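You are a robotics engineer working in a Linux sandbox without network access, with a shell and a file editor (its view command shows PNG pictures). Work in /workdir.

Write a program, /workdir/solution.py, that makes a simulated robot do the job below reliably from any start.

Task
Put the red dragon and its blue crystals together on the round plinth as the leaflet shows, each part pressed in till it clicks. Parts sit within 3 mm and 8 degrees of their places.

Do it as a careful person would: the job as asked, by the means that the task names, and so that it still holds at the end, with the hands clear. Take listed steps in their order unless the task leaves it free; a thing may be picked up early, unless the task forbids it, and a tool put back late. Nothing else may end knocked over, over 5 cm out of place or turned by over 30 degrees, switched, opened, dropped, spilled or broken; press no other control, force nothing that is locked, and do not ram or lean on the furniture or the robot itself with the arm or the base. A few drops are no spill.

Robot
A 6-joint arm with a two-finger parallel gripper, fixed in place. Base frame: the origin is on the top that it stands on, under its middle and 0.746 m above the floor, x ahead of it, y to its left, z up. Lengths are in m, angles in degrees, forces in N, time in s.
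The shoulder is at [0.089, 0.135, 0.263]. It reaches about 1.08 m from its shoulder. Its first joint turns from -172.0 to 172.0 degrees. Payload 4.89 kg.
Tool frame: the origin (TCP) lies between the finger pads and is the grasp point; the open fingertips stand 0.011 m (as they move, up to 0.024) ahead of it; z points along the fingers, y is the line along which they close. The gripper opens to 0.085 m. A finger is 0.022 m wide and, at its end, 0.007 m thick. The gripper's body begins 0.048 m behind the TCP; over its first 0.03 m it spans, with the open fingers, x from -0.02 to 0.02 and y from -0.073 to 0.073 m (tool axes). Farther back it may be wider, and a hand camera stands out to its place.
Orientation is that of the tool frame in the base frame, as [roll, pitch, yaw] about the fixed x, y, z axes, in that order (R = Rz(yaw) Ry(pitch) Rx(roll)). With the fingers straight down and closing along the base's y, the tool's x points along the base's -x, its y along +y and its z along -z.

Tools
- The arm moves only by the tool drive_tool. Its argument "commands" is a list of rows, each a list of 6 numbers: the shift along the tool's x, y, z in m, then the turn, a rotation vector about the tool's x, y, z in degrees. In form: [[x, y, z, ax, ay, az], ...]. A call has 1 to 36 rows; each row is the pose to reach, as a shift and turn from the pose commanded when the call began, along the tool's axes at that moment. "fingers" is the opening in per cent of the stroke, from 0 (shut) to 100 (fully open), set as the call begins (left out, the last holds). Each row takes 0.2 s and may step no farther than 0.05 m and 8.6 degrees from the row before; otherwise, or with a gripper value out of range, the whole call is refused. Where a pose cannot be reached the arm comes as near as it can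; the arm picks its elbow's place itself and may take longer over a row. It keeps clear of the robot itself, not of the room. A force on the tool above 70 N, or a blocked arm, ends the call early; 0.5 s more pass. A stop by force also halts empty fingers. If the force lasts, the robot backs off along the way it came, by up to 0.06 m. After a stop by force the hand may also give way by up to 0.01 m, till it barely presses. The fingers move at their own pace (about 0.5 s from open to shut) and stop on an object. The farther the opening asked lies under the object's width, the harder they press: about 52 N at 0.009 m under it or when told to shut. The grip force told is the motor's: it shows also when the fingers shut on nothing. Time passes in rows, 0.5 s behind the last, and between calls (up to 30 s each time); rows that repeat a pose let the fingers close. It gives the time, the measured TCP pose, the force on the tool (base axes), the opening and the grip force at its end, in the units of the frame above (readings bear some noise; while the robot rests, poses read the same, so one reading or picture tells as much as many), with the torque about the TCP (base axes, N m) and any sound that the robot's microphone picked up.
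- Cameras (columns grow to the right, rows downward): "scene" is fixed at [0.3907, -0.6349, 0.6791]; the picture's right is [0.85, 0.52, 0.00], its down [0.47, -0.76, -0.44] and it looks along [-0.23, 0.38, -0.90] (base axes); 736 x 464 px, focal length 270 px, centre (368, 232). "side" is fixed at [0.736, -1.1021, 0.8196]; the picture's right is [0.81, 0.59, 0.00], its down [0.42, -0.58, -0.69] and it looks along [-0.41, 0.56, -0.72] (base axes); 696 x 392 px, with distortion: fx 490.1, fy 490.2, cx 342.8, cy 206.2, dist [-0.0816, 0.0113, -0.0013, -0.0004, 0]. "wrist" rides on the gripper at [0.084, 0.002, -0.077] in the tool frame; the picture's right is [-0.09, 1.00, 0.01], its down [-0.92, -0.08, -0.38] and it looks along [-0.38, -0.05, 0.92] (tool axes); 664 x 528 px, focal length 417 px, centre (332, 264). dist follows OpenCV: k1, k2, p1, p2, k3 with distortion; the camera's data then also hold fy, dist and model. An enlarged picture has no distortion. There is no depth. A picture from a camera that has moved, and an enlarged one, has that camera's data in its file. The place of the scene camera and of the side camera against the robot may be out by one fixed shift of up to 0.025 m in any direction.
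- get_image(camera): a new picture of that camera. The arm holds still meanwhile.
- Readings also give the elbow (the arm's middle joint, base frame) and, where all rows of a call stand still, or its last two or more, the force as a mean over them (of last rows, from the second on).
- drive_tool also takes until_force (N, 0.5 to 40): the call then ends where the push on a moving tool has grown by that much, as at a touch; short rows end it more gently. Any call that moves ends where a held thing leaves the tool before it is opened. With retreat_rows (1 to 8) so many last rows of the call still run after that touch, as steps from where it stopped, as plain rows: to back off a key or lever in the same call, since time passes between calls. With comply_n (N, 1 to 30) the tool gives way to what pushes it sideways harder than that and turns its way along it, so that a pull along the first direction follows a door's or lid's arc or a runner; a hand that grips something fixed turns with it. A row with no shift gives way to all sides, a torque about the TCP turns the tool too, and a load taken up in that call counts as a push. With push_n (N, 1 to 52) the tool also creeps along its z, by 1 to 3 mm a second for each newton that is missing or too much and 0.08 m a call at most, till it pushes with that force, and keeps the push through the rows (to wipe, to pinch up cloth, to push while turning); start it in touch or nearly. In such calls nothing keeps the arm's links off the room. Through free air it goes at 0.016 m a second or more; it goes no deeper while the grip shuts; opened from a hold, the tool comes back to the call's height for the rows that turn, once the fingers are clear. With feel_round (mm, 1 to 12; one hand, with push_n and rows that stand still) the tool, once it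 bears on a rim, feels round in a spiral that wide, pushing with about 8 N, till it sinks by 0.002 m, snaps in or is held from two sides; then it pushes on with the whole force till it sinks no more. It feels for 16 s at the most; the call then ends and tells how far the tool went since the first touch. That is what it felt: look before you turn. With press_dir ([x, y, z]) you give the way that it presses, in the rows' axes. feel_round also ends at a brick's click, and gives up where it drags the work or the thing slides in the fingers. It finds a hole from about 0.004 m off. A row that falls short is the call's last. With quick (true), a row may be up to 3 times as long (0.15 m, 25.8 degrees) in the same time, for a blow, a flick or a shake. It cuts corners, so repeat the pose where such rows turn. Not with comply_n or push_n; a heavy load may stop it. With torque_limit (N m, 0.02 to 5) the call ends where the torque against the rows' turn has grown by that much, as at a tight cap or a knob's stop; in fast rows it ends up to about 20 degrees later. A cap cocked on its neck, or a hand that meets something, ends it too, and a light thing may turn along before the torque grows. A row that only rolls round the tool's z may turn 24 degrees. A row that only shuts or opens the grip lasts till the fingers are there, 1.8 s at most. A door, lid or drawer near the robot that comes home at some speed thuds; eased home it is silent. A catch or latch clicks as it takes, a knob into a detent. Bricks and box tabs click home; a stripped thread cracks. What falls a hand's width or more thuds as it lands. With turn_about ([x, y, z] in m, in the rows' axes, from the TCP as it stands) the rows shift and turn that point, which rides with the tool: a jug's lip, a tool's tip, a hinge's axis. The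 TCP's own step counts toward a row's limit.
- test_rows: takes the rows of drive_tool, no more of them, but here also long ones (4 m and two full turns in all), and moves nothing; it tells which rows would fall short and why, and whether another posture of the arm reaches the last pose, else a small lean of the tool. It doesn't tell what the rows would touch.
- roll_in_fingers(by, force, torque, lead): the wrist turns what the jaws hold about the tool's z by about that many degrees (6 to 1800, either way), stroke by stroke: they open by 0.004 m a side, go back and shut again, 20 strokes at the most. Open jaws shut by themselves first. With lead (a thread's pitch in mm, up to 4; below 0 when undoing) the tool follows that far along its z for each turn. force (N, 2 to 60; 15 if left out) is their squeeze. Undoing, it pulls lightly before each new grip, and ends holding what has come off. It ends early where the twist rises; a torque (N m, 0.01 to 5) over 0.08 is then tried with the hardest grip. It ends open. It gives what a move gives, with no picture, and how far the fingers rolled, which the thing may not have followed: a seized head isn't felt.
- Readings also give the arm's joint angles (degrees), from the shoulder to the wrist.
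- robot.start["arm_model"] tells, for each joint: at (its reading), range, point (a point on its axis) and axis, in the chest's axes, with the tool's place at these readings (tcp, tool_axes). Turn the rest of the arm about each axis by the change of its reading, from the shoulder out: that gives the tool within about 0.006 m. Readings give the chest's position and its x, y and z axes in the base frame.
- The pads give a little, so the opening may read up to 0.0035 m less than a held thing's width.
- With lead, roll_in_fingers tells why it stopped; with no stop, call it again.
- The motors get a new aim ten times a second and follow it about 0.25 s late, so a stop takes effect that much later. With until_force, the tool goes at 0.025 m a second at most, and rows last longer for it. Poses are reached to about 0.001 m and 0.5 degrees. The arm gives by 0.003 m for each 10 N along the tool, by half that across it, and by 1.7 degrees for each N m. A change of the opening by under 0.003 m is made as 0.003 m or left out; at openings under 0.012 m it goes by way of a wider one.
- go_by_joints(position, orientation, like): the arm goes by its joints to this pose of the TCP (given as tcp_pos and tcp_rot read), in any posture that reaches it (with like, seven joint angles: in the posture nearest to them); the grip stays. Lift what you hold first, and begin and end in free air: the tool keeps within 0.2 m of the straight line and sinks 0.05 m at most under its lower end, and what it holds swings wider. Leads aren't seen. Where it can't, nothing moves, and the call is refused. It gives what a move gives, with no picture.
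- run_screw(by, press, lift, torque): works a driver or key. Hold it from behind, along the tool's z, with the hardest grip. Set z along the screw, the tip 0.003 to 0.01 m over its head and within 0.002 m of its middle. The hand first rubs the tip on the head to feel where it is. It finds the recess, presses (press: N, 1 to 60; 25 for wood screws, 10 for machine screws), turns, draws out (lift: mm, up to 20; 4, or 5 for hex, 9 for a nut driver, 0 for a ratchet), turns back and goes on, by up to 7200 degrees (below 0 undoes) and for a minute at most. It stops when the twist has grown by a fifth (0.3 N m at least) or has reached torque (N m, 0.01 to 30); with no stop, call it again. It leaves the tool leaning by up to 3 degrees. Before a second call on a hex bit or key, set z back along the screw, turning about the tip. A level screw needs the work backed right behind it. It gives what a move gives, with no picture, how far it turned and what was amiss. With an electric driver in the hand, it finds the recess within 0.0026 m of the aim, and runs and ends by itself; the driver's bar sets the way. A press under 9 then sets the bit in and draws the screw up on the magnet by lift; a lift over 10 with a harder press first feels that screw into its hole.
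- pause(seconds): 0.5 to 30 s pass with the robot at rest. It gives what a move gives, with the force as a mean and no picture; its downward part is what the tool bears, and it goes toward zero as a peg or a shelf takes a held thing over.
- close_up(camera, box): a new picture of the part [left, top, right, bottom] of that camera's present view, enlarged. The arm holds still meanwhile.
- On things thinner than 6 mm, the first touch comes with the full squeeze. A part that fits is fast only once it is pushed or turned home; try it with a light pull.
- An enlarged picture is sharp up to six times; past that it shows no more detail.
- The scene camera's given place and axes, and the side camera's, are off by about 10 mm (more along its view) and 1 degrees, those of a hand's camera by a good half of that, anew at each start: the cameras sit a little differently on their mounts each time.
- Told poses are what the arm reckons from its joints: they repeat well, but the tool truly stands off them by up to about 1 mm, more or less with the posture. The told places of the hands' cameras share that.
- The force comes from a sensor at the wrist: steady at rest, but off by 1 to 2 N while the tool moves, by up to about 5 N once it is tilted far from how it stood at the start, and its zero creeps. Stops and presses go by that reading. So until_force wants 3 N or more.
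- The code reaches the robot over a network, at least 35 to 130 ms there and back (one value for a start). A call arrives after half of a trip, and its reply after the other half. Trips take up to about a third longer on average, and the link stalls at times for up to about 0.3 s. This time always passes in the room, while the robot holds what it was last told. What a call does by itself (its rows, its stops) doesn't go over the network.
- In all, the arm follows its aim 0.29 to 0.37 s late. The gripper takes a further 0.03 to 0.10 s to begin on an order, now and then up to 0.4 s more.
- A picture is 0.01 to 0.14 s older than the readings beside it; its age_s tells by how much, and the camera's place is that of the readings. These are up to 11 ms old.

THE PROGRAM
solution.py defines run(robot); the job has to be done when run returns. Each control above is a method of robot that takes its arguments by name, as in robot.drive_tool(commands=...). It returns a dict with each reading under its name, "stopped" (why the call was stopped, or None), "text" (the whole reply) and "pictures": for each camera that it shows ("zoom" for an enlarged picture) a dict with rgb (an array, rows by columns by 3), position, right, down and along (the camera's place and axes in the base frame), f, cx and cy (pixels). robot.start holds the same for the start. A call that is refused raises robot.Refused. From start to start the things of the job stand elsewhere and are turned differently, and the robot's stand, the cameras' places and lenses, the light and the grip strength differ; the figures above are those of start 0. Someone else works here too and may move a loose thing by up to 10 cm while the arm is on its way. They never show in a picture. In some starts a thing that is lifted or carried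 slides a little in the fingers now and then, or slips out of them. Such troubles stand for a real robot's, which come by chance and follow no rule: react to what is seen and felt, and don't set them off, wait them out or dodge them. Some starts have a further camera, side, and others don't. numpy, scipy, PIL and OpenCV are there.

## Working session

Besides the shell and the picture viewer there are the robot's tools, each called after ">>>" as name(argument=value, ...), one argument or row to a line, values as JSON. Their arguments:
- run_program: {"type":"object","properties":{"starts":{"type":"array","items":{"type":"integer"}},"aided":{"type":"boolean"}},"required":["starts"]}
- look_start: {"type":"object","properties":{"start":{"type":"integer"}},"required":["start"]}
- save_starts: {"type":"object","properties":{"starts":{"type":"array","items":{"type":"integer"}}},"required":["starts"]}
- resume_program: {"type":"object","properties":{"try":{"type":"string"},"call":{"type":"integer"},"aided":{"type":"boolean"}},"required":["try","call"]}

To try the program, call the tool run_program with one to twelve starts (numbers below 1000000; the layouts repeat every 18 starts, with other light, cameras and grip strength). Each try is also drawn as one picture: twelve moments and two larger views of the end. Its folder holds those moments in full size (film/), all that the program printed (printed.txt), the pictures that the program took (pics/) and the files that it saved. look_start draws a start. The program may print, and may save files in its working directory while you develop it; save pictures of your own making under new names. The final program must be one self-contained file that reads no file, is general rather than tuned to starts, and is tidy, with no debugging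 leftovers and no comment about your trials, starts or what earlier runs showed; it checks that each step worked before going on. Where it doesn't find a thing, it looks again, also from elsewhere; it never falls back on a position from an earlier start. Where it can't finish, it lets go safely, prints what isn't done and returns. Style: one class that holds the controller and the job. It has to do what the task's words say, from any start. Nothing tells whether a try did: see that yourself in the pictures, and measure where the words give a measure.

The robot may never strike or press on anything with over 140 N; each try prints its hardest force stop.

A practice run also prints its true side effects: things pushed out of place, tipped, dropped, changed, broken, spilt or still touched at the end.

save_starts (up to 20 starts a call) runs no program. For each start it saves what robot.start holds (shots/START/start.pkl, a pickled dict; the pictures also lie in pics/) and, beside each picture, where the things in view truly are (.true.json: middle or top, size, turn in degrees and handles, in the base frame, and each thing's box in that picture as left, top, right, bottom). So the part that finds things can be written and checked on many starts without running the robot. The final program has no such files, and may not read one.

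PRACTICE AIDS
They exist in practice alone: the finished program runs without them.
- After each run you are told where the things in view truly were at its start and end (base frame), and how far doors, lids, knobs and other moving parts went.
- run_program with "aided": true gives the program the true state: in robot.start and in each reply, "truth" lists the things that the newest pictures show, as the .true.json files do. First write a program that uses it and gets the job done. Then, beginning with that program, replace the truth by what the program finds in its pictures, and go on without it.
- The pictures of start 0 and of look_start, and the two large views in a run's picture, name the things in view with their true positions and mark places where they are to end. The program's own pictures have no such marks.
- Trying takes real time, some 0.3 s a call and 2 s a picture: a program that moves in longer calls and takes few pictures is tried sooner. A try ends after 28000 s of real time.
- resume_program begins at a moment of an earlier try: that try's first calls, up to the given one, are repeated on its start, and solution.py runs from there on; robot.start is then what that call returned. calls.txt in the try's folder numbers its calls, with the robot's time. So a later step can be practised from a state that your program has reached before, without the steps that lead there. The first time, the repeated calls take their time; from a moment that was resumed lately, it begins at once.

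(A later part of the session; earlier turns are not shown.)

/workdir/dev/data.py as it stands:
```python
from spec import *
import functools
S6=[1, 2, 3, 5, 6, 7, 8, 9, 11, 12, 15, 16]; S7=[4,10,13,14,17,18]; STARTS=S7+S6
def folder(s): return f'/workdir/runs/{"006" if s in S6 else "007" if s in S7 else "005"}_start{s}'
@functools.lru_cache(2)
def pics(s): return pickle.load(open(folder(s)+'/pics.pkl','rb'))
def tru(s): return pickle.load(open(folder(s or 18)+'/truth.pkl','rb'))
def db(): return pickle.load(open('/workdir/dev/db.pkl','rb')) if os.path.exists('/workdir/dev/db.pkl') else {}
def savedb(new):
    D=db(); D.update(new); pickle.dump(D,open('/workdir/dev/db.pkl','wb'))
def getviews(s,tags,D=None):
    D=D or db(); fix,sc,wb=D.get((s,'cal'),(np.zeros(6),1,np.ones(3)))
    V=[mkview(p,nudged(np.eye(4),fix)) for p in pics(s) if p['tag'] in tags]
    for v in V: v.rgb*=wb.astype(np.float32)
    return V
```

```bash
cd /workdir && cat src/i_grasp.py src/h_room.py src/g_arm.py
```

```text
# ---------------------------------------------------------------- grasps and regrasps

OPEN = 0.085
PLAY = 8 * MM
STAND_OFF = 0.035


def round_holds(a, b, width, cost, firm=False, sides=range(0, 180, 20)):
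    """Holds from many sides on the middle of a round limb that runs from a to b."""
    along = unit(np.subtract(b, a))
    across = unit([1, 0, 0] - along * along[0])
    return [(np.add(a, b) / 2, moved(turn(along * k), across), width, cost, firm) for k in sides]


# Where a part can be held: middle, closing line, width (mm), cost, and whether the hold can press it home.
PEG_HOLDS = [((0, 0, -7), axis, 7.5, 3, False) for axis in ((1, 0, 0), (0, 1, 0))]
HOLDS = {
    "crystal": [((0, 0, z), axis, 21, cost, True) for axis in ((1, 0, 0), (0, 1, 0)) for z, cost in ((10, 0), (15, 1))]
               + round_holds((0, 0, 37), (0, 0, 45), 10.5, 3) + [((0, 0, 25), (0, 0, 1), 50, 5, False)],
    "body": [((0, -2.1, 63), (1, 0, 0), 46.5, 0, True)] + [hold for x in BOTH for hold in (
        ((16 * x, -2.1, 67), (0, 1, 0), 16, 1, False), ((17 * x, -2.1, 35.7), (0, 0, 1), 71.4, 1, False),
        ((24 * x, 39, 4.7), (0, 0, 1), 9.5, 4, False))],
    "tail": round_holds((0, 0, 2), (0, 1, 12), 20.5, 0, True, (0, -40, -20, 20, 40))
            + round_holds((1, 21, 23.3), (3.5, 35.6, 23.1), 15.4, 0.5, sides=(*range(-90, 61, 15), 68, 72, 76, 80, 84))
            + round_holds((1.5, 28, 23.2), (5.7, 42, 23.2), 14.6, 1, sides=(68, 72, 76, 80, 84))
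            + round_holds((3, 35.6, 23), (9, 49.1, 23.4), 13.4, 3)
            + round_holds((22.5, 63, 29.5), (36, 67.5, 45), 10, 8, sides=(-40, -20, 0))
            + round_holds((9.2, 49.7, 23), (21.4, 62.4, 29.2), 11.4, 12) + PEG_HOLDS,
    "neck": [((0, -8.3, 38), (1, 0, 0), 19.5, 0, True), ((0, -8.3, 38), (0, 1, 0), 19.5, 0.5, True),
             ((0, -4, 21), (1, 0, 0), 21.3, 0.5, True), ((0, -4.6, 23), (0, 1, 0.3), 20.3, 1, True),
             ((0, -2, 18), (0, 0, 1), 56.7, 3, False)]
            + round_holds((0, -3, 18), (0, -6, 28), 21, 4) + PEG_HOLDS,
    "head": [((0, -3.5, 14), (1, 0, 0), 25, 0, True), ((0, -18, 14), (0, 1, -0.1), 58.3, 2, False)]
            + round_holds((0, -22, 16), (0, -40, 14.2), 14, 2) + PEG_HOLDS
            + [hold for x in BOTH for hold in round_holds((8.5 * x, 8, 25), (10.4 * x, 16, 32.7), 5.2, 4)],
}
for wing, x in zip(WINGS, (-1, 1)):
    HOLDS[wing] = [((4.5 * x, 0.8, 39), (0, 1, 0), 13, 0, True), ((10 * x, 0, 62), (0, 1, 0), 12.3, 2, False),
                   ((0, 0, 3), (1, 0, 0), 16, 2, False)] + PEG_HOLDS
    HOLDS[wing] += round_holds((2.8 * x, 0.7, 28), (6.4 * x, 0.8, 48), 13, 2)

# Which way is up, in a part's axes, when it rests on a table.
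RESTS = {
    "crystal": [(0, 0, 1), (1, 0, 0), (-1, 0, 0), (0, 1, 0), (0, -1, 0)],
    "body": [(0, 0, 1), (0.99, 0, -0.15), (-0.99, 0, -0.15)],
    "tail": [(0.96, -0.26, 0.1), (0.77, -0.1, -0.62)],
    "neck": [(0.99, -0.08, -0.09), (-0.99, -0.08, -0.09), (0, -0.96, -0.29)],
    "head": [(0.94, 0.19, 0.27), (-0.94, 0.19, 0.27), (0.97, 0.18, -0.15), (-0.97, 0.18, -0.15)],
    **{wing: [(0.08 * x, -1, -0.04), (-0.16 * x, 0.99, 0)] for wing, x in zip(WINGS, (-1, 1))},
}


@cache
def bulk_of(name, scale):
    """Points on a part, without its small trimmings."""
    solids = [solid for solid in filled(SOLIDS[name])
              if solid[1] != YELLOW and not (solid[1] == IVORY and len(solid[3]) == 2)]
    return surface(mesh_of(solids, scale), 1.5 * MM)


@cache
def grasps_of(name, scale):
    """Every way to hold a part: the tool's pose in the part's axes, the width, the cost and the hold's number."""
    cloud, found = cloud_of(bulk_of(name, scale), 1.5 * MM), []
    on_pad = [(depth, 0) for depth in (2, 3.2, 4.4, 5.5, 6.8, 9, 13)] + [
        (depth, aside * side) for depth, aside in ((2, 8), (3, 4), (5, 6), (7, 4), (10, 7)) for side in BOTH]
    roll, depth, aside = np.array([(np.radians(roll), *place) for roll in range(0, 360, 15) for place in on_pad]).T
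    for number, (middle, axis, width, cost, firm) in enumerate(HOLDS[name]):
        y, width = unit(axis), width * scale * MM
        down = unit(np.cross(y, np.cross(y, [1e-3, 0, 1])))
        z = np.outer(np.cos(roll), down) + np.outer(np.sin(roll), np.cross(y, down))
        T = np.tile(np.eye(4), (len(z), 1, 1))
        T[:, :3, :3] = np.stack([np.cross(y, z), y + 0 * z, z], -1)
        T[:, :3, 3] = (np.multiply(middle, scale) + T[:, :3, 0] * aside[:, None] + z * depth[:, None]) * MM
        T[:, :3, 3] -= z * fingertip(width)
        keep = np.arange(len(T))
        for play, back, least in ((0, 0, -1.6), (PLAY, 0, -0.3), (PLAY, 0.01, 1), (PLAY, 0.025, 1)):
            balls = carried(T[keep] @ shift(-back * UP), hand_balls(width + play))
            keep = keep[distance_to(cloud, balls, 2 * MM) > least * MM]
        cost = cost + 9 * np.exp(-(np.minimum(depth, 11 - abs(aside)) / 4.7) ** 2) + 0.04 * abs(aside)
        found += [(T[k] * [side, side, 1, 1], width, cost[k], firm, number) for k in keep for side in BOTH]
    return Record(**dict(zip(("pose", "width", "cost", "firm", "hold"), map(np.array, zip(*found)))))


def hold_costs(room, place, grips, widths, thorough):
    """How awkward it is to hold a part at a place in each way; only thorough costs regard what stands around."""
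    T = place @ grips
    slack = joint_room(joints_at(T))
    cost = np.where(slack > 1, (angle(T[:, :3, 2], -UP) / 60) ** 3 + 2 * np.exp(-abs(slack) / 8), np.inf)
    cost[T[:, 2, 2] > 0.1] = np.inf
    for width in np.unique(widths):
        some = np.flatnonzero((widths == width) & (cost < np.inf))
        balls = hand_balls(width + PLAY) + [0, 0, fingertip(width) - fingertip(width + PLAY), 0]
        clear = (T[some, 2, :3] @ balls[:, :3].T - balls[:, 3]).min(1) + T[some, 2, 3] - room.table
        for rise, back in ((0, 0), (0, STAND_OFF), (0.025, 0), (0, 0.015), (0.012, 0)) if thorough else ():
            free = clear > MM
            beside = shift(rise * UP) @ T[some[free]] @ shift(-back * UP)
            clear[free] = np.minimum(clear[free], clearance(room, beside, balls, 8 * MM))
        cost[some] += np.where(clear > MM, 2 * np.exp((1 - np.clip(clear / MM, 1, 8)) / 2), np.inf)
    return cost


def plan_moves(room, grasps, start, places, fit_to_end, doubts):
    """Find the cheapest chain of grasps and places that takes a part from its start to a place that is a goal.

    Returns each first grasp's total cost, and notes at each place the cost that is left from there."""
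    first = hold_costs(room, start, grasps.pose, grasps.width, True) + grasps.cost + doubts
    goals, fees = np.flatnonzero([place.goal for place in places]), np.array([place.fee for place in places])
    if np.isinf(first).all() or not len(goals):
        return first + np.inf
    costs = np.array([hold_costs(room, place.pose, grasps.pose, grasps.width, False) for place in places], np.float32)
    checked = set()
    while True:
        ending = costs[goals] + fees[goals, None]
        holding, target = np.where(fit_to_end, ending.min(0), np.inf), goals[ending.argmin(0)]
        done = np.ones(len(target), bool)
        for _ in range(5):
            taking = costs + (holding + grasps.cost + 3).astype(np.float32)
            left = taking.min(1) + fees
            putting = costs + left[:, None].astype(np.float32)
            better = putting.min(0) < holding
            holding, target = np.minimum(holding, putting.min(0)), np.where(better, putting.argmin(0), target)
            done &= ~better
        chain = [(first + holding).argmin()]
        while len(chain) < 6 and not done[chain[-1]]:
            chain.append(taking[target[chain[-1]]].argmin())
        unchecked = set(target[chain]) - checked
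        if not unchecked or np.isinf(first + holding).all():
            plan_moves.chain, plan_moves.checked = target[chain], len(checked)  #DEV
            for place, cost in zip(places, left):
                place.left = cost
            return first + holding
        for k in unchecked:
            costs[k] = hold_costs(room, places[k].pose, grasps.pose, grasps.width, True)
        checked |= unchecked
# ---------------------------------------------------------------- keeping clear of things

def thinned(points, step):
    return points[np.unique(np.floor(points / step) @ [1, 1e4, 1e8], return_index=True)[1]]


def surface(mesh, step):
    """Points all over a mesh, about a step apart."""
    corners = mesh.points[mesh.faces]
    areas = length(np.cross(corners[:, 1] - corners[:, 0], corners[:, 2] - corners[:, 0])) / 2
    face = spread(np.ceil(2 * areas / step ** 2))[0]
    shares = np.random.default_rng(2).dirichlet((0.7, 0.7, 0.7), len(face))
    return thinned(np.r_[mesh.points, np.einsum("nk,nkd->nd", shares, corners[face])], step)


def filled(solids):
    """Solids with their sheets as the fingers meet them: somewhat thicker, and without scallops."""
    for kind, colour, sides, rows in solids:
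        if kind == "sheet":
            rows = np.array(rows)[ConvexHull(np.array(rows)[:, ::2]).vertices]
            yield kind, colour, sides, rows + [0, 1.8, 0]
        yield kind, colour, sides, rows


@cache
def model_of(name, scale):
    return Record(mesh=mesh_of(SOLIDS[name], scale),
                  skin=surface(mesh_of(filled(SOLIDS[name]), scale), {"stand": 12, "leaflet": 5}.get(name, 2) * MM))


@cache
def hand_balls(gap):
    """Balls (x, y, z, radius) that fill the hand at an opening."""
    x, z = gap / 2 / MM, fingertip(gap) / MM
    rim = [(y, z - 1) for y in range(-10, 11, 5)] + [(y, z - back) for y in (-10, 10) for back in (6, 12, 20, 30)]
    balls = [[side * (x + out), y, ahead, 1] for side in BOTH for out in (1, 6.5) for y, ahead in rim]
    counts = (5, 4), (6, 2), (5, 4), (4, 2), (3, 2), (2, 3), (4, 1), (3, 1), (5, 1), (3, 2)
    for piece, ((kind, _, sides, rows), (along, across)) in enumerate(zip(hand_solids(gap), counts)):
        stations = (np.arange(along) + 0.5) / along * (len(rows) - 1)
        for row in np.array([np.interp(stations, range(len(rows)), column) for column in np.transpose(rows)]).T:
            radius = min(row[3:])
            balls += [[side * (row[0] + k * (row[3] - radius)), row[1] + k * (row[-1] - radius), row[2],
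                       radius * (1.25 if piece > 2 and kind != "disc" else 1)]
                      for side in sides for k in np.linspace(-1, 1, across)]
    return np.array(balls)[:, [1, 0, 2, 3]] * [-MM, MM, MM, MM]


def arm_balls(joints):
    corners = arm_at(joints)[1]
    aside, link = unit(corners[:, 4] - corners[:, 3]), unit(corners[:, 5] - corners[:, 4])
    centres = [corners[:, int(k)] * (1 - k % 1) + corners[:, int(k) + 1] * (k % 1)
               for k in (0.6, 0.8, 1, 1.5, 2, 2.2, 2.4, 2.6, 2.8, 3, 3.5, 4, 4.5, 5, 5.8)]
    centres = np.stack(centres + [corners[:, 3] - 0.02 * aside, corners[:, 4] - 0.02 * link], 1)
    return np.concatenate([centres, np.full_like(centres[..., :1], 0.068)], -1)


def cloud_of(points, step):
    """Points, with a search tree for exact distances to them and a grid of rough ones."""
    cells = np.round((points - points.min(0)) / step).astype(int)
    empty = np.ones(cells.max(0) + 1, bool)
    empty[tuple(cells.T)] = False
    return Record(tree=cKDTree(points, balanced_tree=False), corner=points.min(0), step=step,
                  rough=ndimage.distance_transform_edt(empty, step).astype(np.float32))


@lru_cache(3)
def cloud_around(things):
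    return cloud_of(np.concatenate([moved(np.reshape(T, (4, 4)), model_of(name, scale).skin)
                                    for name, scale, T in things]), 0.01)


def distance_to(cloud, balls, most):
    """For each set of balls, how far it is from a cloud, up to most."""
    at = (balls[..., :3] - cloud.corner) / cloud.step
    cells = (at + 0.5).astype(int).clip(0, np.array(cloud.rough.shape) - 1)
    at -= cells
    far = np.sqrt(cloud.rough[cells[..., 0], cells[..., 1], cells[..., 2]] ** 2
                  + np.einsum("...i,...i", at, at) * cloud.step ** 2) - balls[..., 3]
    slack, least = 1.4 * cloud.step, far.min(1, keepdims=True)
    close = (far < np.minimum(most, least + slack) + slack) & (least > -slack)
    far[close] = cloud.tree.query(balls[close, :3])[0] - balls[close, 3]
    return np.minimum(far.min(1), most)


def carried(T, balls):
    centres = balls[..., :3] @ T[:, :3, :3].transpose(0, 2, 1) + T[:, None, :3, 3]
    return np.concatenate([centres, balls[..., 3:] + 0 * centres[..., :1]], -1)


def clearance(room, T, balls, most=0.015, floor=0.0):
    """For tool poses, how far the arm and the balls that ride with the tool are from everything; -1 out of reach."""
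    joints, clear = joints_at(T), np.full(len(T), -1.0)
    slack = 3 * MM * joint_room(joints)
    reached = slack > 0
    balls = np.concatenate([carried(T, balls)[reached], arm_balls(joints[reached])], 1)
    above = (balls[..., 2] - balls[..., 3]).min(1) - room.table - (floor + 0 * clear)[reached]
    before = ((room.wall[:3, 3] - balls[..., :3]) @ room.wall[:3, 1] - balls[..., 3]).min(1)
    clear[reached] = np.min([slack[reached], above, before, distance_to(room.cloud, balls, most)], 0)
    return clear


def straight(A, B, step):
    """Tool poses from just after A to B."""
    distance, turned = apart(A, B)
    count = int(max(distance / step, turned / 7)) + 1
    return [shift((B[:3, 3] - A[:3, 3]) * k) @ A @ turn(turn_of(inverse(A) @ B) * k)
            for k in np.arange(1, count + 1) / count]


def sweep(A, B):
    """Close tool poses from A to B: the TCP goes straight and the hand turns as evenly moving joints would turn it."""
    a, b = joints_at(A), joints_at(B)
    turns = Rotation.from_matrix(arm_at(np.linspace(a, b, 21))[0][:, :3, :3])
    count = int(max(apart(A, B)[0] / 0.013, np.degrees((turns[1:] * turns[:-1].inv()).magnitude().max()) * 8)) + 2
    T = arm_at(np.linspace(a, b, count))[0]
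    T[:, :3, 3] = np.linspace(A[:3, 3], B[:3, 3], count)
    return T


def route(room, start, goal, balls):
    """Sweeps that lead clear of everything from start to goal, or None."""
    ends, rng = np.array([start, goal]), np.random.default_rng(3)
    if np.isnan(joints_at(ends)).any():
        return None
    at_ends = clearance(room, ends, balls)
    at_ends -= 0.3 * abs(at_ends) + 0.5 * MM

    def free(T):
        away = T[:, None, :3, 3] - ends[:, :3, 3]
        turned = length((T[:, None, :3, :3] - ends[:, :3, :3]).reshape(-1, 2, 9))
        needed = np.minimum((at_ends + 0.1 * np.maximum(length(away) - 0.04, 0) + 0.01 * turned).min(1), 0.012)
        floor = np.clip(2 * (length(away[..., :2]).min(1) - 0.04), 0, room.floor)
        return clearance(room, T, balls, floor=floor) >= needed

    stops = [shift(UP * rise) @ T @ shift(-UP * back) for T in (start, goal) for back in (0, 0.04, 0.08)
             for rise in (0, 0.03, 0.06, 0.1, 0.15, 0.2, 0.3) if rise or back]
    direct = sweep(start, goal)
    for share, size in zip(rng.uniform(-0.4, 1.4, 90).clip(0, 1), rng.random(90)):
        T = direct[round(share * (len(direct) - 1))]
        stops.append(shift((rng.normal(size=3) * 0.1 + 0.25 * UP * rng.random()) * size) @ T
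                     @ turn(rng.normal(size=3) * 20 * size * (0 < share < 1)))
    stops, inward = np.array(stops), room.wall[:3, 1]
    over_table = stops[:, :3, 3] @ inward > min(room.edge, *ends[:, :3, 3] @ inward) - 0.005
    stops = np.r_[ends, stops[over_table & free(stops) & (joint_room(joints_at(stops)) > 0)]]
    joints = joints_at(stops)
    costs = length(stops[:, None, :3, 3] - stops[:, :3, 3]) + length(joints[:, None] - joints) * MM + 0.04
    tested, nearness = {}, np.exp(-costs / 0.2)
    while len(tested) < 400:
        before = dijkstra(costs, indices=1, return_predecessors=True)[1]
        if before[0] < 0:
            break
        a, sweeps = 0, []
        while a != 1:
            b = before[a]
            if (a, b) not in tested:
                T = tested[a, b] = sweep(stops[a], stops[b])
                if not (free(T[::5]).all() and free(T).all() and abs(np.diff(joints_at(T), axis=0)).max() < 12):
                    costs[a, b] = costs[b, a] = 0
                    # Sweeps between stops near these two are likely to be blocked as well.
                    alike = np.outer(nearness[a], nearness[b])
                    costs += 0.05 * (alike + alike.T) * (costs > 0)
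                    break
            sweeps.append(tested[a, b])
            a = b
        else:
            return sweeps
    return None
# ---------------------------------------------------------------- the arm and the hand

SHOULDER = np.array([0.06, 0.0, 0.263])
UPPER_ARM, FOREARM, WRIST_ASIDE, WRIST_LINK, HAND = 0.425, 0.392, 0.134, 0.1, 0.2419


def joints_at(T):
    """Joint angles for tool poses, with the elbow up; NaN where the arm doesn't reach."""
    wrist = T[..., :3, 3] - HAND * T[..., :3, 2] - SHOULDER
    with np.errstate(invalid="ignore"):
        pan = np.arctan2(wrist[..., 1], wrist[..., 0]) - np.arcsin(WRIST_ASIDE / length(wrist[..., :2]))
        out = np.stack([np.cos(pan), np.sin(pan), 0 * pan], -1)
        aside = np.cross(UP, out)
        link = unit(np.cross(T[..., :3, 2], aside))
        wrist = wrist - WRIST_LINK * link
        far, high = (wrist * out).sum(-1), wrist[..., 2]
        elbow = np.arccos((far ** 2 + high ** 2 - UPPER_ARM ** 2 - FOREARM ** 2) / (2 * UPPER_ARM * FOREARM))
    lift = np.arctan2(far, high) - np.arctan2(FOREARM * np.sin(elbow), UPPER_ARM + FOREARM * np.cos(elbow))
    return np.degrees(np.stack([
        pan, lift, elbow, lift + elbow + np.arctan2(link[..., 2], (link * out).sum(-1)),
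        np.radians(angle(T[..., :3, 2], aside)),
        np.arctan2((link * T[..., :3, 1]).sum(-1), -(link * T[..., :3, 0]).sum(-1))], -1))


def joint_room(joints):
    """Degrees left before a joint ends or the arm meets itself or its stand's pole; negative beyond that."""
    pan, lift, elbow, pitch, swing, roll = np.moveaxis(joints, -1, 0)
    pole = (complex(*POLE) * MM - complex(*SHOULDER[:2])) * np.exp(-1j * np.radians(pan))
    bend = UPPER_ARM * np.sin(np.radians(lift))
    wrist = bend + FOREARM * np.sin(np.radians(lift + elbow))
    to_pole = np.min([abs(pole - bend) - 0.098, abs(pole - wrist + 0.04j) - 0.095,
                      abs(pole - np.clip(pole.real, bend, wrist)) - 0.087], 0)
    return np.nan_to_num(np.min([
        np.degrees(to_pole / abs(pole)), pan + 135, 118 - pan, lift + 12, 100 - lift, elbow - 14, 157 - elbow,
        pitch + 20, 260 - pitch, swing - 24, 141 - swing, np.maximum(108 - swing, 103 - abs(pitch - 120)),
        171 - abs(roll)], 0), nan=-90)


def arm_at(joints):
    """Tool poses for joint angles, and the corners of the arm from the shoulder to the flange."""
    pan, lift, elbow, pitch, swing, roll = np.radians(np.moveaxis(joints, -1, 0))[..., None]
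    out = np.concatenate([np.cos(pan), np.sin(pan), 0 * pan], -1)
    aside = np.cross(UP, out)
    link = out * np.cos(pitch - lift - elbow) + UP * np.sin(pitch - lift - elbow)
    z = aside * np.cos(swing) + np.cross(aside, link) * np.sin(swing)
    y = link * np.sin(roll) - np.cross(z, link) * np.cos(roll)
    bend = SHOULDER + UPPER_ARM * (out * np.sin(lift) + UP * np.cos(lift))
    wrist = bend + FOREARM * (out * np.sin(lift + elbow) + UP * np.cos(lift + elbow))
    middle = wrist + WRIST_ASIDE * aside + WRIST_LINK * link
    T = np.zeros(pan.shape[:-1] + (4, 4)) + np.eye(4)
    T[..., :3, :] = np.stack([np.cross(y, z), y, z, middle + HAND * z], -1)
    return T, np.stack([SHOULDER + WRIST_ASIDE * aside, bend + WRIST_ASIDE * aside, bend, wrist,
                        wrist + WRIST_ASIDE * aside, middle, middle + 0.07 * z], -2)


def fingertip(gap):
    """How far the fingertips stand ahead of the TCP at an opening."""
    return np.sqrt(0.0575 ** 2 - (gap / 2 - 0.0057) ** 2) - 0.033


def hand_solids(gap):
    """Pads, finger links, palm, camera and the box opposite it, with x as the line along which the fingers close."""
    x, z = gap / 2 / MM, fingertip(gap) / MM
    far = np.hypot(x - 5.1, z + 32.5)
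    swing = np.arctan2(z + 32.5, x - 5.1) - np.arccos((far ** 2 + 31.8 ** 2 - 48 ** 2) / (2 * far * 31.8))
    knee = [30.6 + 31.8 * np.cos(swing), 0, -88 + 31.8 * np.sin(swing)]
    return [("block", BLACK, BOTH, [[x + 3.75, 0, z - 37.5, 3.75, 11], [x + 3.75, 0, z, 3.75, 11]]),
            ("block", BLACK, BOTH, [[x + 22, 0, z - 56, 8, 7.5], [x + 13, 0, z - 45, 12, 7.5],
                                    [x + 9, 0, z - 32, 5, 7.5], [x + 8, 0, z - 6, 3.5, 7.5]]),
            ("bar", BLACK, BOTH, [[13.2, 0, -77.5, 6, 19.5], [x * 1.08 + 7, 0, z - 40.5, 5.5, 19.5]]),
            ("bar", BLACK, BOTH, [knee + [8, 13.5], [x + 24.5, 0, z - 47, 6, 13.5]]),
            ("bar", BLACK, BOTH, [[30.6, 0, -83.5, 7, 7], knee + [7, 13]]),
            ("block", BLACK, ONE, [[0, 0, -100, 42, 30], [0, 0, -78, 40, 20], [0, 0, -63, 20, 16]]),
            ("disc", BLACK, ONE, [[0, 0, -190, 44], [0, 0, -140, 40], [0, 0, -90, 38]]),
            ("bar", BLACK, ONE, [[0, -101, -126, 16, 16], [0, -83, -80, 16, 16]]),
            ("bar", BLACK, ONE, [[0, -35, -138, 10, 7], [0, -88, -108, 10, 7]]),
            ("block", BLACK, ONE, [[0, 46, -135, 22, 15], [0, 46, -88, 22, 15]])]


def hand_mesh(gap, pieces=slice(None)):
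    mesh = mesh_of(hand_solids(gap)[pieces])
    mesh.points = moved(turn(90 * UP), mesh.points)
    return mesh
```

```bash
cd /workdir && sed -n 255,480p src/z_job.py
```

```text
        places = [moved(self.poses["leaflet"], [x, y, 0]) for y, row in ((-0.33, (-0.25, 0.25, 0, -0.5, 0.5)),
                                                                         (-0.05, (-0.4, 0.4))) for x in row]
        if near is not None:
            places = [near] + sorted(places, key=lambda place: length(place - near))
        for place in [None] * bool(views) + places:
            if place is not None:
                views = views[-6:] + self.wide_views(place, 2)
            tried = []
            for blue in (False, True):
                while names := [name for name in self.missing() if (name == "crystal") == blue]:
                    lumps = [lump for lump in blobs(self.covered(views), middle, 0.7, blue)
                             if all(length(lump.centre - other) > 0.02 for other in tried)]
                    if not lumps or len(tried) > 9:
                        break
                    tried.append(lumps[0].centre)
                    self.identify(lumps[0], names, views)
            if not self.missing():
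                return

    def wide_views(self, place, count):
        views = []
        for _ in islice(self.look_round(place, 0.05, 0.38, list(self.poses.keys() - {"stand", "leaflet"})), count):
            views.append(self.look())
        return views

    def identify(self, lump, names, wide):
        """Find out from close by which part a lump is and how it lies."""
        views = self.covered(self.views_of(lump.centre, np.clip(lump.radius + 0.035, 0.07, 0.11), 2))
        lumps = blobs(views + wide, np.r_[lump.centre[:2], self.table], 0.12, names == ["crystal"])
        if len(views) < 2 or not lumps:
            return
        lump = max(lumps, key=lambda other: other.size / (0.02 + length(other.centre - lump.centre)) ** 2)

        def unlikeness(name):
            points = thinned(self.model(name).skin, 6 * MM)
            radius = np.percentile(length(points - points.mean(0)), 90)
            return (abs(np.log(len(points) / lump.size)) + 2 * abs(np.log(radius / lump.radius))
                    + ((name in WINGS) != (lump.top > self.table + 0.085)))

        fits = {}
        for name in sorted(names, key=unlikeness):
            if name in WINGS and not fits.keys() & WINGS and self.find_racked_wing(lump, views, wide):
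                return
            fits[name] = search(views, shape_of(name, self.scale), lump.centre, 0.008)
            self.log("  try", name, fits[name].share, lump.centre, lump.size, lump.radius, lump.top)  #DEV
            if fits[name].share > 0.7 and (name not in WINGS or set(WINGS) & set(names) <= fits.keys()):
                break
        name = max(fits, key=lambda name: fits[name].share)
        if fits[name].share > SURE:
            self.poses[name] = fits[name].pose
            self.on_table.append(moved(fits[name].pose, shape_of(name, self.scale).middle))

    def find_racked_wing(self, lump, views, wide):
        """A wing that stands upright, and the rack under it, which also tells the two wings apart."""
        fits = []
        for name, rack in zip(WINGS, RACKS):
            if name in self.missing() and rack not in self.poses and lump.top > self.table + 0.07:
                fit = search(views, shape_of(name, self.scale), lump.centre, 0.012, freedom=(0, 0, 1), count=3,
                             turns=Rotation.from_rotvec(np.outer(np.linspace(0, 2 * np.pi, 400), UP)))
                under = fit_standing(views + wide, self.model(rack).mesh,
                                     level([*fit.pose[:2, 3], self.table], heading(fit.pose[:, 0])), 1,
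                                     (8, 5, 3, 2, 1, 1), (2, 2, 0.5, 3, 0.01))
                fits.append(Record(share=fit.share + under.share, wing=fit.share, poses={name: fit.pose, rack: under.pose}))
                self.log("  try", name, fit.share, under.share, lump.centre, apart(fit.pose, under.pose))  #DEV
        if fits and best_of(fits).wing > SURE:
            self.poses.update(best_of(fits).poses)
            return True
        return False

    def seat_of(self, name):
        return self.poses["plinth"] @ shift(np.multiply(SEATS[name], self.scale * MM))

    def dragon(self, middle):
        """The plinth with what is mounted on it, as one shape."""
        seats = [inverse(self.poses["plinth"]) @ self.seat_of(name) for name in self.mounted]
        return Record(mesh=joined([self.model(name).mesh for name in ["plinth"] + self.mounted], [np.eye(4)] + seats),
                      middle=moved(inverse(self.poses["plinth"]), middle))

    def set_plinth(self, T):
        self.poses["plinth"] = T
        self.poses.update({name: self.seat_of(name) for name in self.mounted})

    def find_plinth_again(self):
        names, centre = ["plinth"] + self.mounted, self.poses["plinth"][:3, 3] + 0.018 * UP
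        for _ in range(3):
            spots = [spot_plinth(view, centre, 0.35) for view in self.wide_views(centre, 2)]
            centre = max(spots, key=lambda spot: spot.score).place if spots else centre
            self.set_plinth(pose(self.poses["plinth"][:3, :3], np.r_[centre[:2], self.table]))
            views = self.covered(self.views_of(centre, 0.115, 3, names), names)
            fit = fit_plinth(views, self.dragon(centre).mesh, self.poses["plinth"][:3, 3], (1,), 0.01)
            self.log("plinth again", fit.share, fit.pose[:3, 3])  #DEV
            if fit.share > SURE:
                return self.set_plinth(fit.pose)
        raise Setback("the plinth wasn't found again")

    def check_around(self, place, but):
        """Make sure with a wide picture that the things around a place, but one, still are where they were."""
        for view in self.wide_views(place, 1):
            doubted = []
            for name in self.loose(but):
                shape, T = shape_of(name, self.scale), self.poses[name]
                heart = moved(T, shape.heart)
                if within(view, project(view, heart), 15):
                    votes = vote_map(self.covered([view], [name])[0], heart, shape.radius)
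                    if vote([votes], shape, T[None, :3, :3], heart[None])[0] * MM ** 2 < -0.15 * shape.areas.min():
                        doubted.append(name)
            centre = self.poses["plinth"][:3, 3]
            if within(view, project(view, centre), 20):
                fit = refine(self.covered([view], ["plinth"] + self.mounted), self.dragon(centre), self.poses["plinth"],
                             (3, 2, 1), (1, 1, 0.5, 0.1, 0.1, 0.5))
                self.log("plinth check", fit.share, "doubted", doubted)  #DEV
                if fit.share < 0.45:
                    self.find_plinth_again()
            for name in doubted:
                self.locate(name)

    def loose(self, but):
        return [name for name in SEATS if name in self.poses and name not in self.mounted + [but]]

    def locate(self, name):
        """Look closely at how a part lies now, and search if it isn't where it was; returns the views that show it."""
        shape = shape_of(name, self.scale)
        for _ in range(3):
            if name not in self.poses:
                self.find_missing([], self.last_seen.get(name))
            if name not in self.poses:
                break
            guess = self.poses[name]
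            views = self.covered(self.views_of(moved(guess, shape.middle), shape.radius + 0.012, 2, [name]), [name])
            fit = refine(views, shape, guess)
            if fit.share < 0.68 and views:
                fit = best_of([fit, search(views, shape, moved(guess, shape.heart), 0.008)])
            self.log("locate", name, fit.share, np.round(apart(guess, fit.pose), 4), "up", fit.pose[2, :3].round(2))  #DEV
            if fit.share > SURE:
                self.poses[name] = fit.pose
                return views
            self.last_seen[name] = self.poses.pop(name)[:3, 3]
        return []

    def in_seat(self, name, height):
        """Whether a part stands in its seat, less than a height from home."""
        error = inverse(self.seat_of(name)) @ self.poses[name]
        turned = min(length(turn_of(error @ turn(UP * yaw))) for yaw in range(0, 360, 90 if name == "crystal" else 360))
        return length(error[:2, 3]) < 2.8 * MM and abs(error[2, 3]) < height and turned < 7.5

    # ------------------------------------------------------------ planning

    def free_spots(self, room, radius):
        """Up to five spots of the table with room for a part."""
        # The table top is convex, so it lies under everything between the things that stand on it.
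        feet = [moved(T, self.model(name).mesh.points) for name, T in self.poses.items() if name in ("leaflet",) + RACKS]
        sides = ConvexHull(np.vstack(feet + self.on_table + [self.poses["plinth"][:3, 3]])[:, :2]).equations
        spots = level_grid(np.r_[self.poses["plinth"][:2, 3], self.table], 0.5, 0.015).reshape(-1, 3)
        spots = spots[(spots[:, :2] @ sides[:, :2].T + sides[:, 2]).max(1) < -0.4 * radius]
        free = cKDTree(thinned(room.cloud.tree.data * [1, 1, 0], 4 * MM)[:, :2]).query(spots[:, :2])[0] - radius
        for _ in range(5):
            if free.max() > 4 * MM:
                yield spots[free.argmax()]
                free[length(spots - spots[free.argmax()]) < 0.09] = 0

    def places_for(self, name, room):
        """Where a part can be put: its seat first, then free rack holes and free spots on the table.

        Places near the table's front edge cost more. A wing can also lean on a rack, which lets a finger under it."""
        bulk, shape, mm, places = bulk_of(name, self.scale), shape_of(name, self.scale), self.scale * MM, []
        pegged = bulk[:, 2].min() < -MM

        def add(T, on, fee):
            depth = 0 if on == "table" else (10.5 if pegged else 6.8) * mm
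            fee += 8 * max(-0.32 - moved(inverse(self.poses["leaflet"]), T[:3, 3])[1], 0) * (on != "plinth")
            places.append(Record(pose=T, on=on, depth=depth, fee=fee, left=fee + 5, misses=0, goal=on == "plinth"))

        def is_free(points):
            return np.isinf(room.cloud.tree.query(points, distance_upper_bound=6 * MM)[0]).all()

        for yaw in range(0, 360, 90 if name == "crystal" else 360):
            add(self.seat_of(name) @ turn(UP * yaw), "plinth", 8 if name == "head" else 0)
        for rack in self.racks() if pegged else ():
            for y, yaw in product((0,) + RACK_HOLES[rack], range(0, 360, 90)):
                T = self.poses[rack] @ level([0, y * mm, RACK_TOP * mm], yaw)
                if is_free(moved(T, bulk[bulk[:, 2] > 8 * MM])):
                    add(T, rack, 1)
        spots = list(self.free_spots(room, shape.radius))
        for up in RESTS[name]:
            lying = pose(Rotation.align_vectors(UP, up)[0].as_matrix())
            for spot, yaw in product(spots, range(0, 360, 45)):
                T = lying @ shift(-shape.middle)
                add(level(spot - UP * moved(T, bulk)[:, 2].min(), yaw) @ T, "table", 0.5 if up[2] == 1 else 2)
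            leaning = turn([0, -23, 0]) @ turn(-UP * heading(lying[:, 2])) @ lying
            leaning[:3, 3] = -79 * mm, -moved(leaning, shape.middle)[1], -moved(leaning, bulk)[:, 2].min()
            for rack, y, yaw in product(self.racks() if name in WINGS else (), (-35, -90, -145), (0, 180)):
                T = self.poses[rack] @ level([0, y * mm, 0], yaw) @ leaning
                if is_free(moved(T, bulk) + 0.01 * UP):
                    add(T, "table", 2)
        return places

    def plan(self, name, without=(), keep_out=None):
        """The grasps that can begin to bring a part home, or else out of some balls, best first, and its places."""
        grasps, room = grasps_of(name, self.scale), self.room([name, *without])
        places, final = self.places_for(name, room), grasps.firm | (keep_out is not None)
        doubts = np.zeros(len(grasps.cost))
        for k in self.failures[name]:
            alike = length((grasps.pose - grasps.pose[k])[:, :3, :3].reshape(-1, 9)) < 0.8
            doubts += (grasps.hold == grasps.hold[k]) * (0.7 + 1.5 * alike) + alike
        if keep_out is not None:
            places, points = [place for place in places if not place.goal], thinned(self.model(name).skin, 0.015)
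            for place in places:
                away = length(moved(place.pose, points)[:, None] - keep_out[:, :3]) - keep_out[:, 3]
                place.goal, place.fee = True, place.fee + 200 * max(0.06 - away.min(), 0)
        total = plan_moves(room, grasps, self.poses[name], places, final, doubts ** 2 / 3)
        self.log("plan", name, total.min(), total.min() < np.inf and [places[k].on for k in plan_moves.chain], without, keep_out is not None)  #DEV
        return [Record(number=k, pose=grasps.pose[k], width=grasps.width[k], final=final[k])
                for k in np.argsort(total)[:60] if total[k] < np.inf], places

    def next_move(self, name):
        """The part to move next, with its grasps and places: the one named, or a loose one that is in its way."""
        grasps, places = self.plan(name)
        if grasps:
            return name, grasps, places
        points = np.array([self.poses[name][:3, 3], self.seat_of(name)[:3, 3]])
        near = sorted(self.loose(name), key=lambda other: length(self.poses[other][:3, 3] - points).min())
        for others in [[other] for other in near] + [near[:count] for count in range(2, len(near) + 1)]:
            for grasp in self.plan(name, others)[0][:1]:
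                T = (self.poses[name] @ grasp.pose)[None]
                keep_out = np.r_[carried(T, hand_balls(OPEN))[0], arm_balls(joints_at(T))[0], np.c_[points, [0.08, 0.12]]]
                for other in others:
```

```bash
cd /workdir && cat dev/devjob.py dev/pr.py dev/lg.sh dev/sol_dev.py dev/ed.py; ls runs | tail -30
```

```text
from data import *
import traceback
class Dbg(DragonBuilder):
    n=0; tag=''
    def read(s,r):
        s.t=r.get('t'); s.reply=r; super().read(r)
    def log(s,*a):
        print(f'[{s.t:.0f}s p{s.n}]',' '.join(' '.join(str(np.round(x,3) if isinstance(x,np.ndarray) else round(float(x),2) if isinstance(x,(float,np.floating)) else x) for x in a).split()),flush=True)
    def note(s,r,o):
        why=r['stopped'] or ('out of reach' in r['text'] and r['text'][:200])
        if why and 'until_force' not in o: s.log('stopped',str(why)[:110],r['wrist_force'])
        for l in r['text'].split('\n'):
            if 'heard' in l: s.log(l,r['wrist_force'])
    def keep(s,v):
        tr=getattr(s.robot,'truth',None) or []; old=s.__dict__.setdefault('tr',{})
        for t in tr:
            n=t['name']; c=np.array(t['centre']); L=old.setdefault(n,[])
            if not s.held and all(length(c-x)>0.004 for x in L[-(2 if 'wing' in n else 1):]):
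                if len(L)>=(2 if 'wing' in n else 1) and not ('wing' in n and any(length(c-x)<0.004 for x in L)): s.log('TRUE',n,L[-1],'->',c,t['yaw'],t.get('tilt'))
                L.append(c)
        v.truth=tr
        os.makedirs('views',exist_ok=True); s.n+=1; v.n=s.n
        pickle.dump(dict(vars(v),rgb=v.rgb.astype(np.uint8),cover=None,tag=s.tag,state=s.state()),open(f'views/{s.n:03d}.pkl','wb'))
    def state(s): return {k:v for k,v in vars(s).items() if k not in('robot','lens','reply','log')}
def loadview(folder,n,state=None):
    v=Record(**pickle.load(open(f'/workdir/runs/{folder}/views/{n:03d}.pkl','rb'))); st=state or v.state
    v.rgb=v.rgb.astype(np.float32)*st['white']; v.pose=nudged(v.told,st['camera_error'])
    v.cover=render(v,hand_mesh(v.gap,slice(5)),v.tool)[1].astype(np.float32); v.on_red=v.cover<0; return v
def offline(state):
    d=Dbg.__new__(Dbg); d.__dict__.update(state); return d
def startno(): return int(os.getcwd().split('start')[-1])
NM={'wing':'right wing','wing2':'left wing'}
def from_db(s):
    D=db(); d=Dbg.__new__(Dbg); d.t=0; d.scale=D[s,'cal'][1]; d.table=D[s,'plinth'][2,3]; d.sizes={'stand':1.0}; d.mounted=[]; d.held=None; d.failures={n:[] for n in SEATS}; d.gap=0.085
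    d.poses={'stand':np.eye(4),**{NM.get(n,n):D[s,n] for n in ['plinth','crystal','body','tail','wing','wing2','neck','head'] if (s,n) in D}}
    yaw=heading(d.poses['left wing'][:3,3]-d.poses['right wing'][:3,3])
    for w,r in zip(WINGS,RACKS): d.poses[r]=level([*d.poses[w][:2,3],d.table],yaw)
    t=tru(s).get('leaflet')
    d.poses['leaflet'],d.sizes['leaflet']=D[s,'leaflet'] if (s,'leaflet') in D else (level(t['centre'][:2]+[d.table],t['yaw']),t['size'][0]/.424) if t else (d.poses[RACKS[0]]@shift([.19,.25,0]),1.0)
    d.footprints=np.array([d.poses[n][:3,3] for n in SEATS if n in d.poses]); return d
class Count:
    def __init__(s,r): s.r=r; s.calls=0; s.truth=None; s.start=r.start; s.Refused=r.Refused
    def __getattr__(s,k):
        def f(**kw):
            s.calls+=1; r=getattr(s.r,k)(**kw); s.truth=r.get('truth'); return r
        return f
def _cp(s,name):
    pickle.dump(dict(s.state(),lens=s.lens),open(f'state_{name.replace(" ","_")}.pkl','wb')); s.log('=== checkpoint',name,'call',s.robot.calls); s.tag=name
    if name==getattr(s,'stop_at',None): raise RuntimeError('dev stop')
Dbg.checkpoint=_cp
def loadstate(folder,name):
    d=offline(pickle.load(open(f'/workdir/runs/{folder}/state_{name.replace(" ","_")}.pkl','rb'))); d.stop_at=None; d.pressed=[]; d.clicks=len(d.mounted); return d
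def resumed(robot,folder,name):
    d=loadstate(folder,name); d.robot=Count(robot); d.read(robot.start); return d
import sys,re,numpy as np,cv2
# plots of press traces: run:picture ...
ims=[]
for a in sys.argv[1:]:
    r,p=a.split(':'); A=np.array([[float(x) for x in re.findall(r'-?\d+\.?\d*',l.split('press')[1])] for l in open(f'/workdir/runs/{r[:3]}_start{r[4:]}/log.txt') if f' p{p}] press' in l])
    im=np.full((300,620,3),255,np.uint8)
    for k in range(-4,5): cv2.line(im,(150+35*k,0),(150+35*k,300),(220,)*3); cv2.line(im,(0,150+35*k),(300,150+35*k),(220,)*3)
    P=(150+A[:,1:3]*[35,-35]).astype(int)
    for i in range(len(P)):
        if i: cv2.line(im,tuple(P[i-1]),tuple(P[i]),(0,0,0))
        cv2.line(im,tuple(P[i]),tuple((P[i]+A[i,4:6]*[4,-4]).astype(int)),(0,0,255))
    cv2.circle(im,tuple(P[-1]),4,(0,160,0),2)
    for k in range(0,13,2): cv2.line(im,(320,280-22*k),(620,280-22*k),(220,)*3); cv2.putText(im,str(k),(302,284-22*k),0,.35,(0,0,0))
    x=320+np.arange(len(A))*300//len(A)
    for v,c in ((A[:,3],(0,0,0)),(A[:,6],(255,0,0)),(np.hypot(A[:,4],A[:,5]),(0,0,255))): cv2.polylines(im,[np.c_[x,280-22*v].astype(np.int32)],False,c)
    cv2.putText(im,a,(4,14),0,.5,(0,0,0)); ims.append(im)
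if len(ims)%2: ims.append(ims[0]*0)
cv2.imwrite('/workdir/v/a.png',np.vstack([np.hstack(ims[i:i+2]) for i in range(0,len(ims),2)]))
#!/bin/bash
# compact log: press lines are summarised
python3 - "$@" <<'PY'
import sys,re,numpy as np
pat=sys.argv[2] if len(sys.argv)>2 else '.'
P=[]
def flush():
    global P
    if P:
        a=np.array([[float(x) for x in re.findall(r'-?\d+\.?\d*',l.split('press')[1])] for l in P])
        l=f"    press n{len(a)} strokes {int(121-a[-1,0])//3} h {a[0,3]}->{a[-1,3]} xy {a[-1,1:3]} maxlat {np.hypot(a[:,4],a[:,5]).max():.1f} maxz {a[:,6].max()}"
        if re.search(pat,l): print(l)
    P=[]
for l in open(f'/workdir/runs/{sys.argv[1]}/log.txt'):
    if '] press ' in l: P.append(l); continue
    if 'heard' not in l: flush()
    if re.search(pat,l): print(l.rstrip()[:170])
flush()
PY
import sys,resource; sys.path.insert(0,'/workdir/dev')
from devjob import *
def run(robot):
    sys.stdout,out=open('log.txt','w'),sys.stdout
    try: Dbg(Count(robot)).run()
    except Exception: traceback.print_exc(file=sys.stdout)
    sys.stdout.flush(); sys.stdout=out; L=open('log.txt').readlines()
    print(L[-1][:150].strip(),'| setbacks',sum('SETBACK' in l for l in L),'MB',resource.getrusage(0).ru_maxrss//1000,'cpu',round(time.process_time()))
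def sub(f,a,b,n=1):
    f='/workdir/'+f; s=open(f).read(); assert s.count(a)>=1,(f,a); assert n==0 or s.count(a)==n,(f,a,s.count(a)); open(f,'w').write(s.replace(a,b))
def between(f,a,b,new):
    f='/workdir/'+f; s=open(f).read(); i=s.index(a); j=s.index(b,i) if b else len(s); open(f,'w').write(s[:i]+new+s[j:])
033_start12
033_start13
033_start5
033_start6
034_start1
034_start10
035_start1
035_start10
035_start11
035_start12
035_start5
035_start6
036_start13
036_start14
036_start15
036_start16
036_start17
036_start9
037_start54
037_start55
037_start56
037_start57
037_start58
037_start62
037_start64
037_start65
037_start66
037_start67
037_start68
037_start69
```

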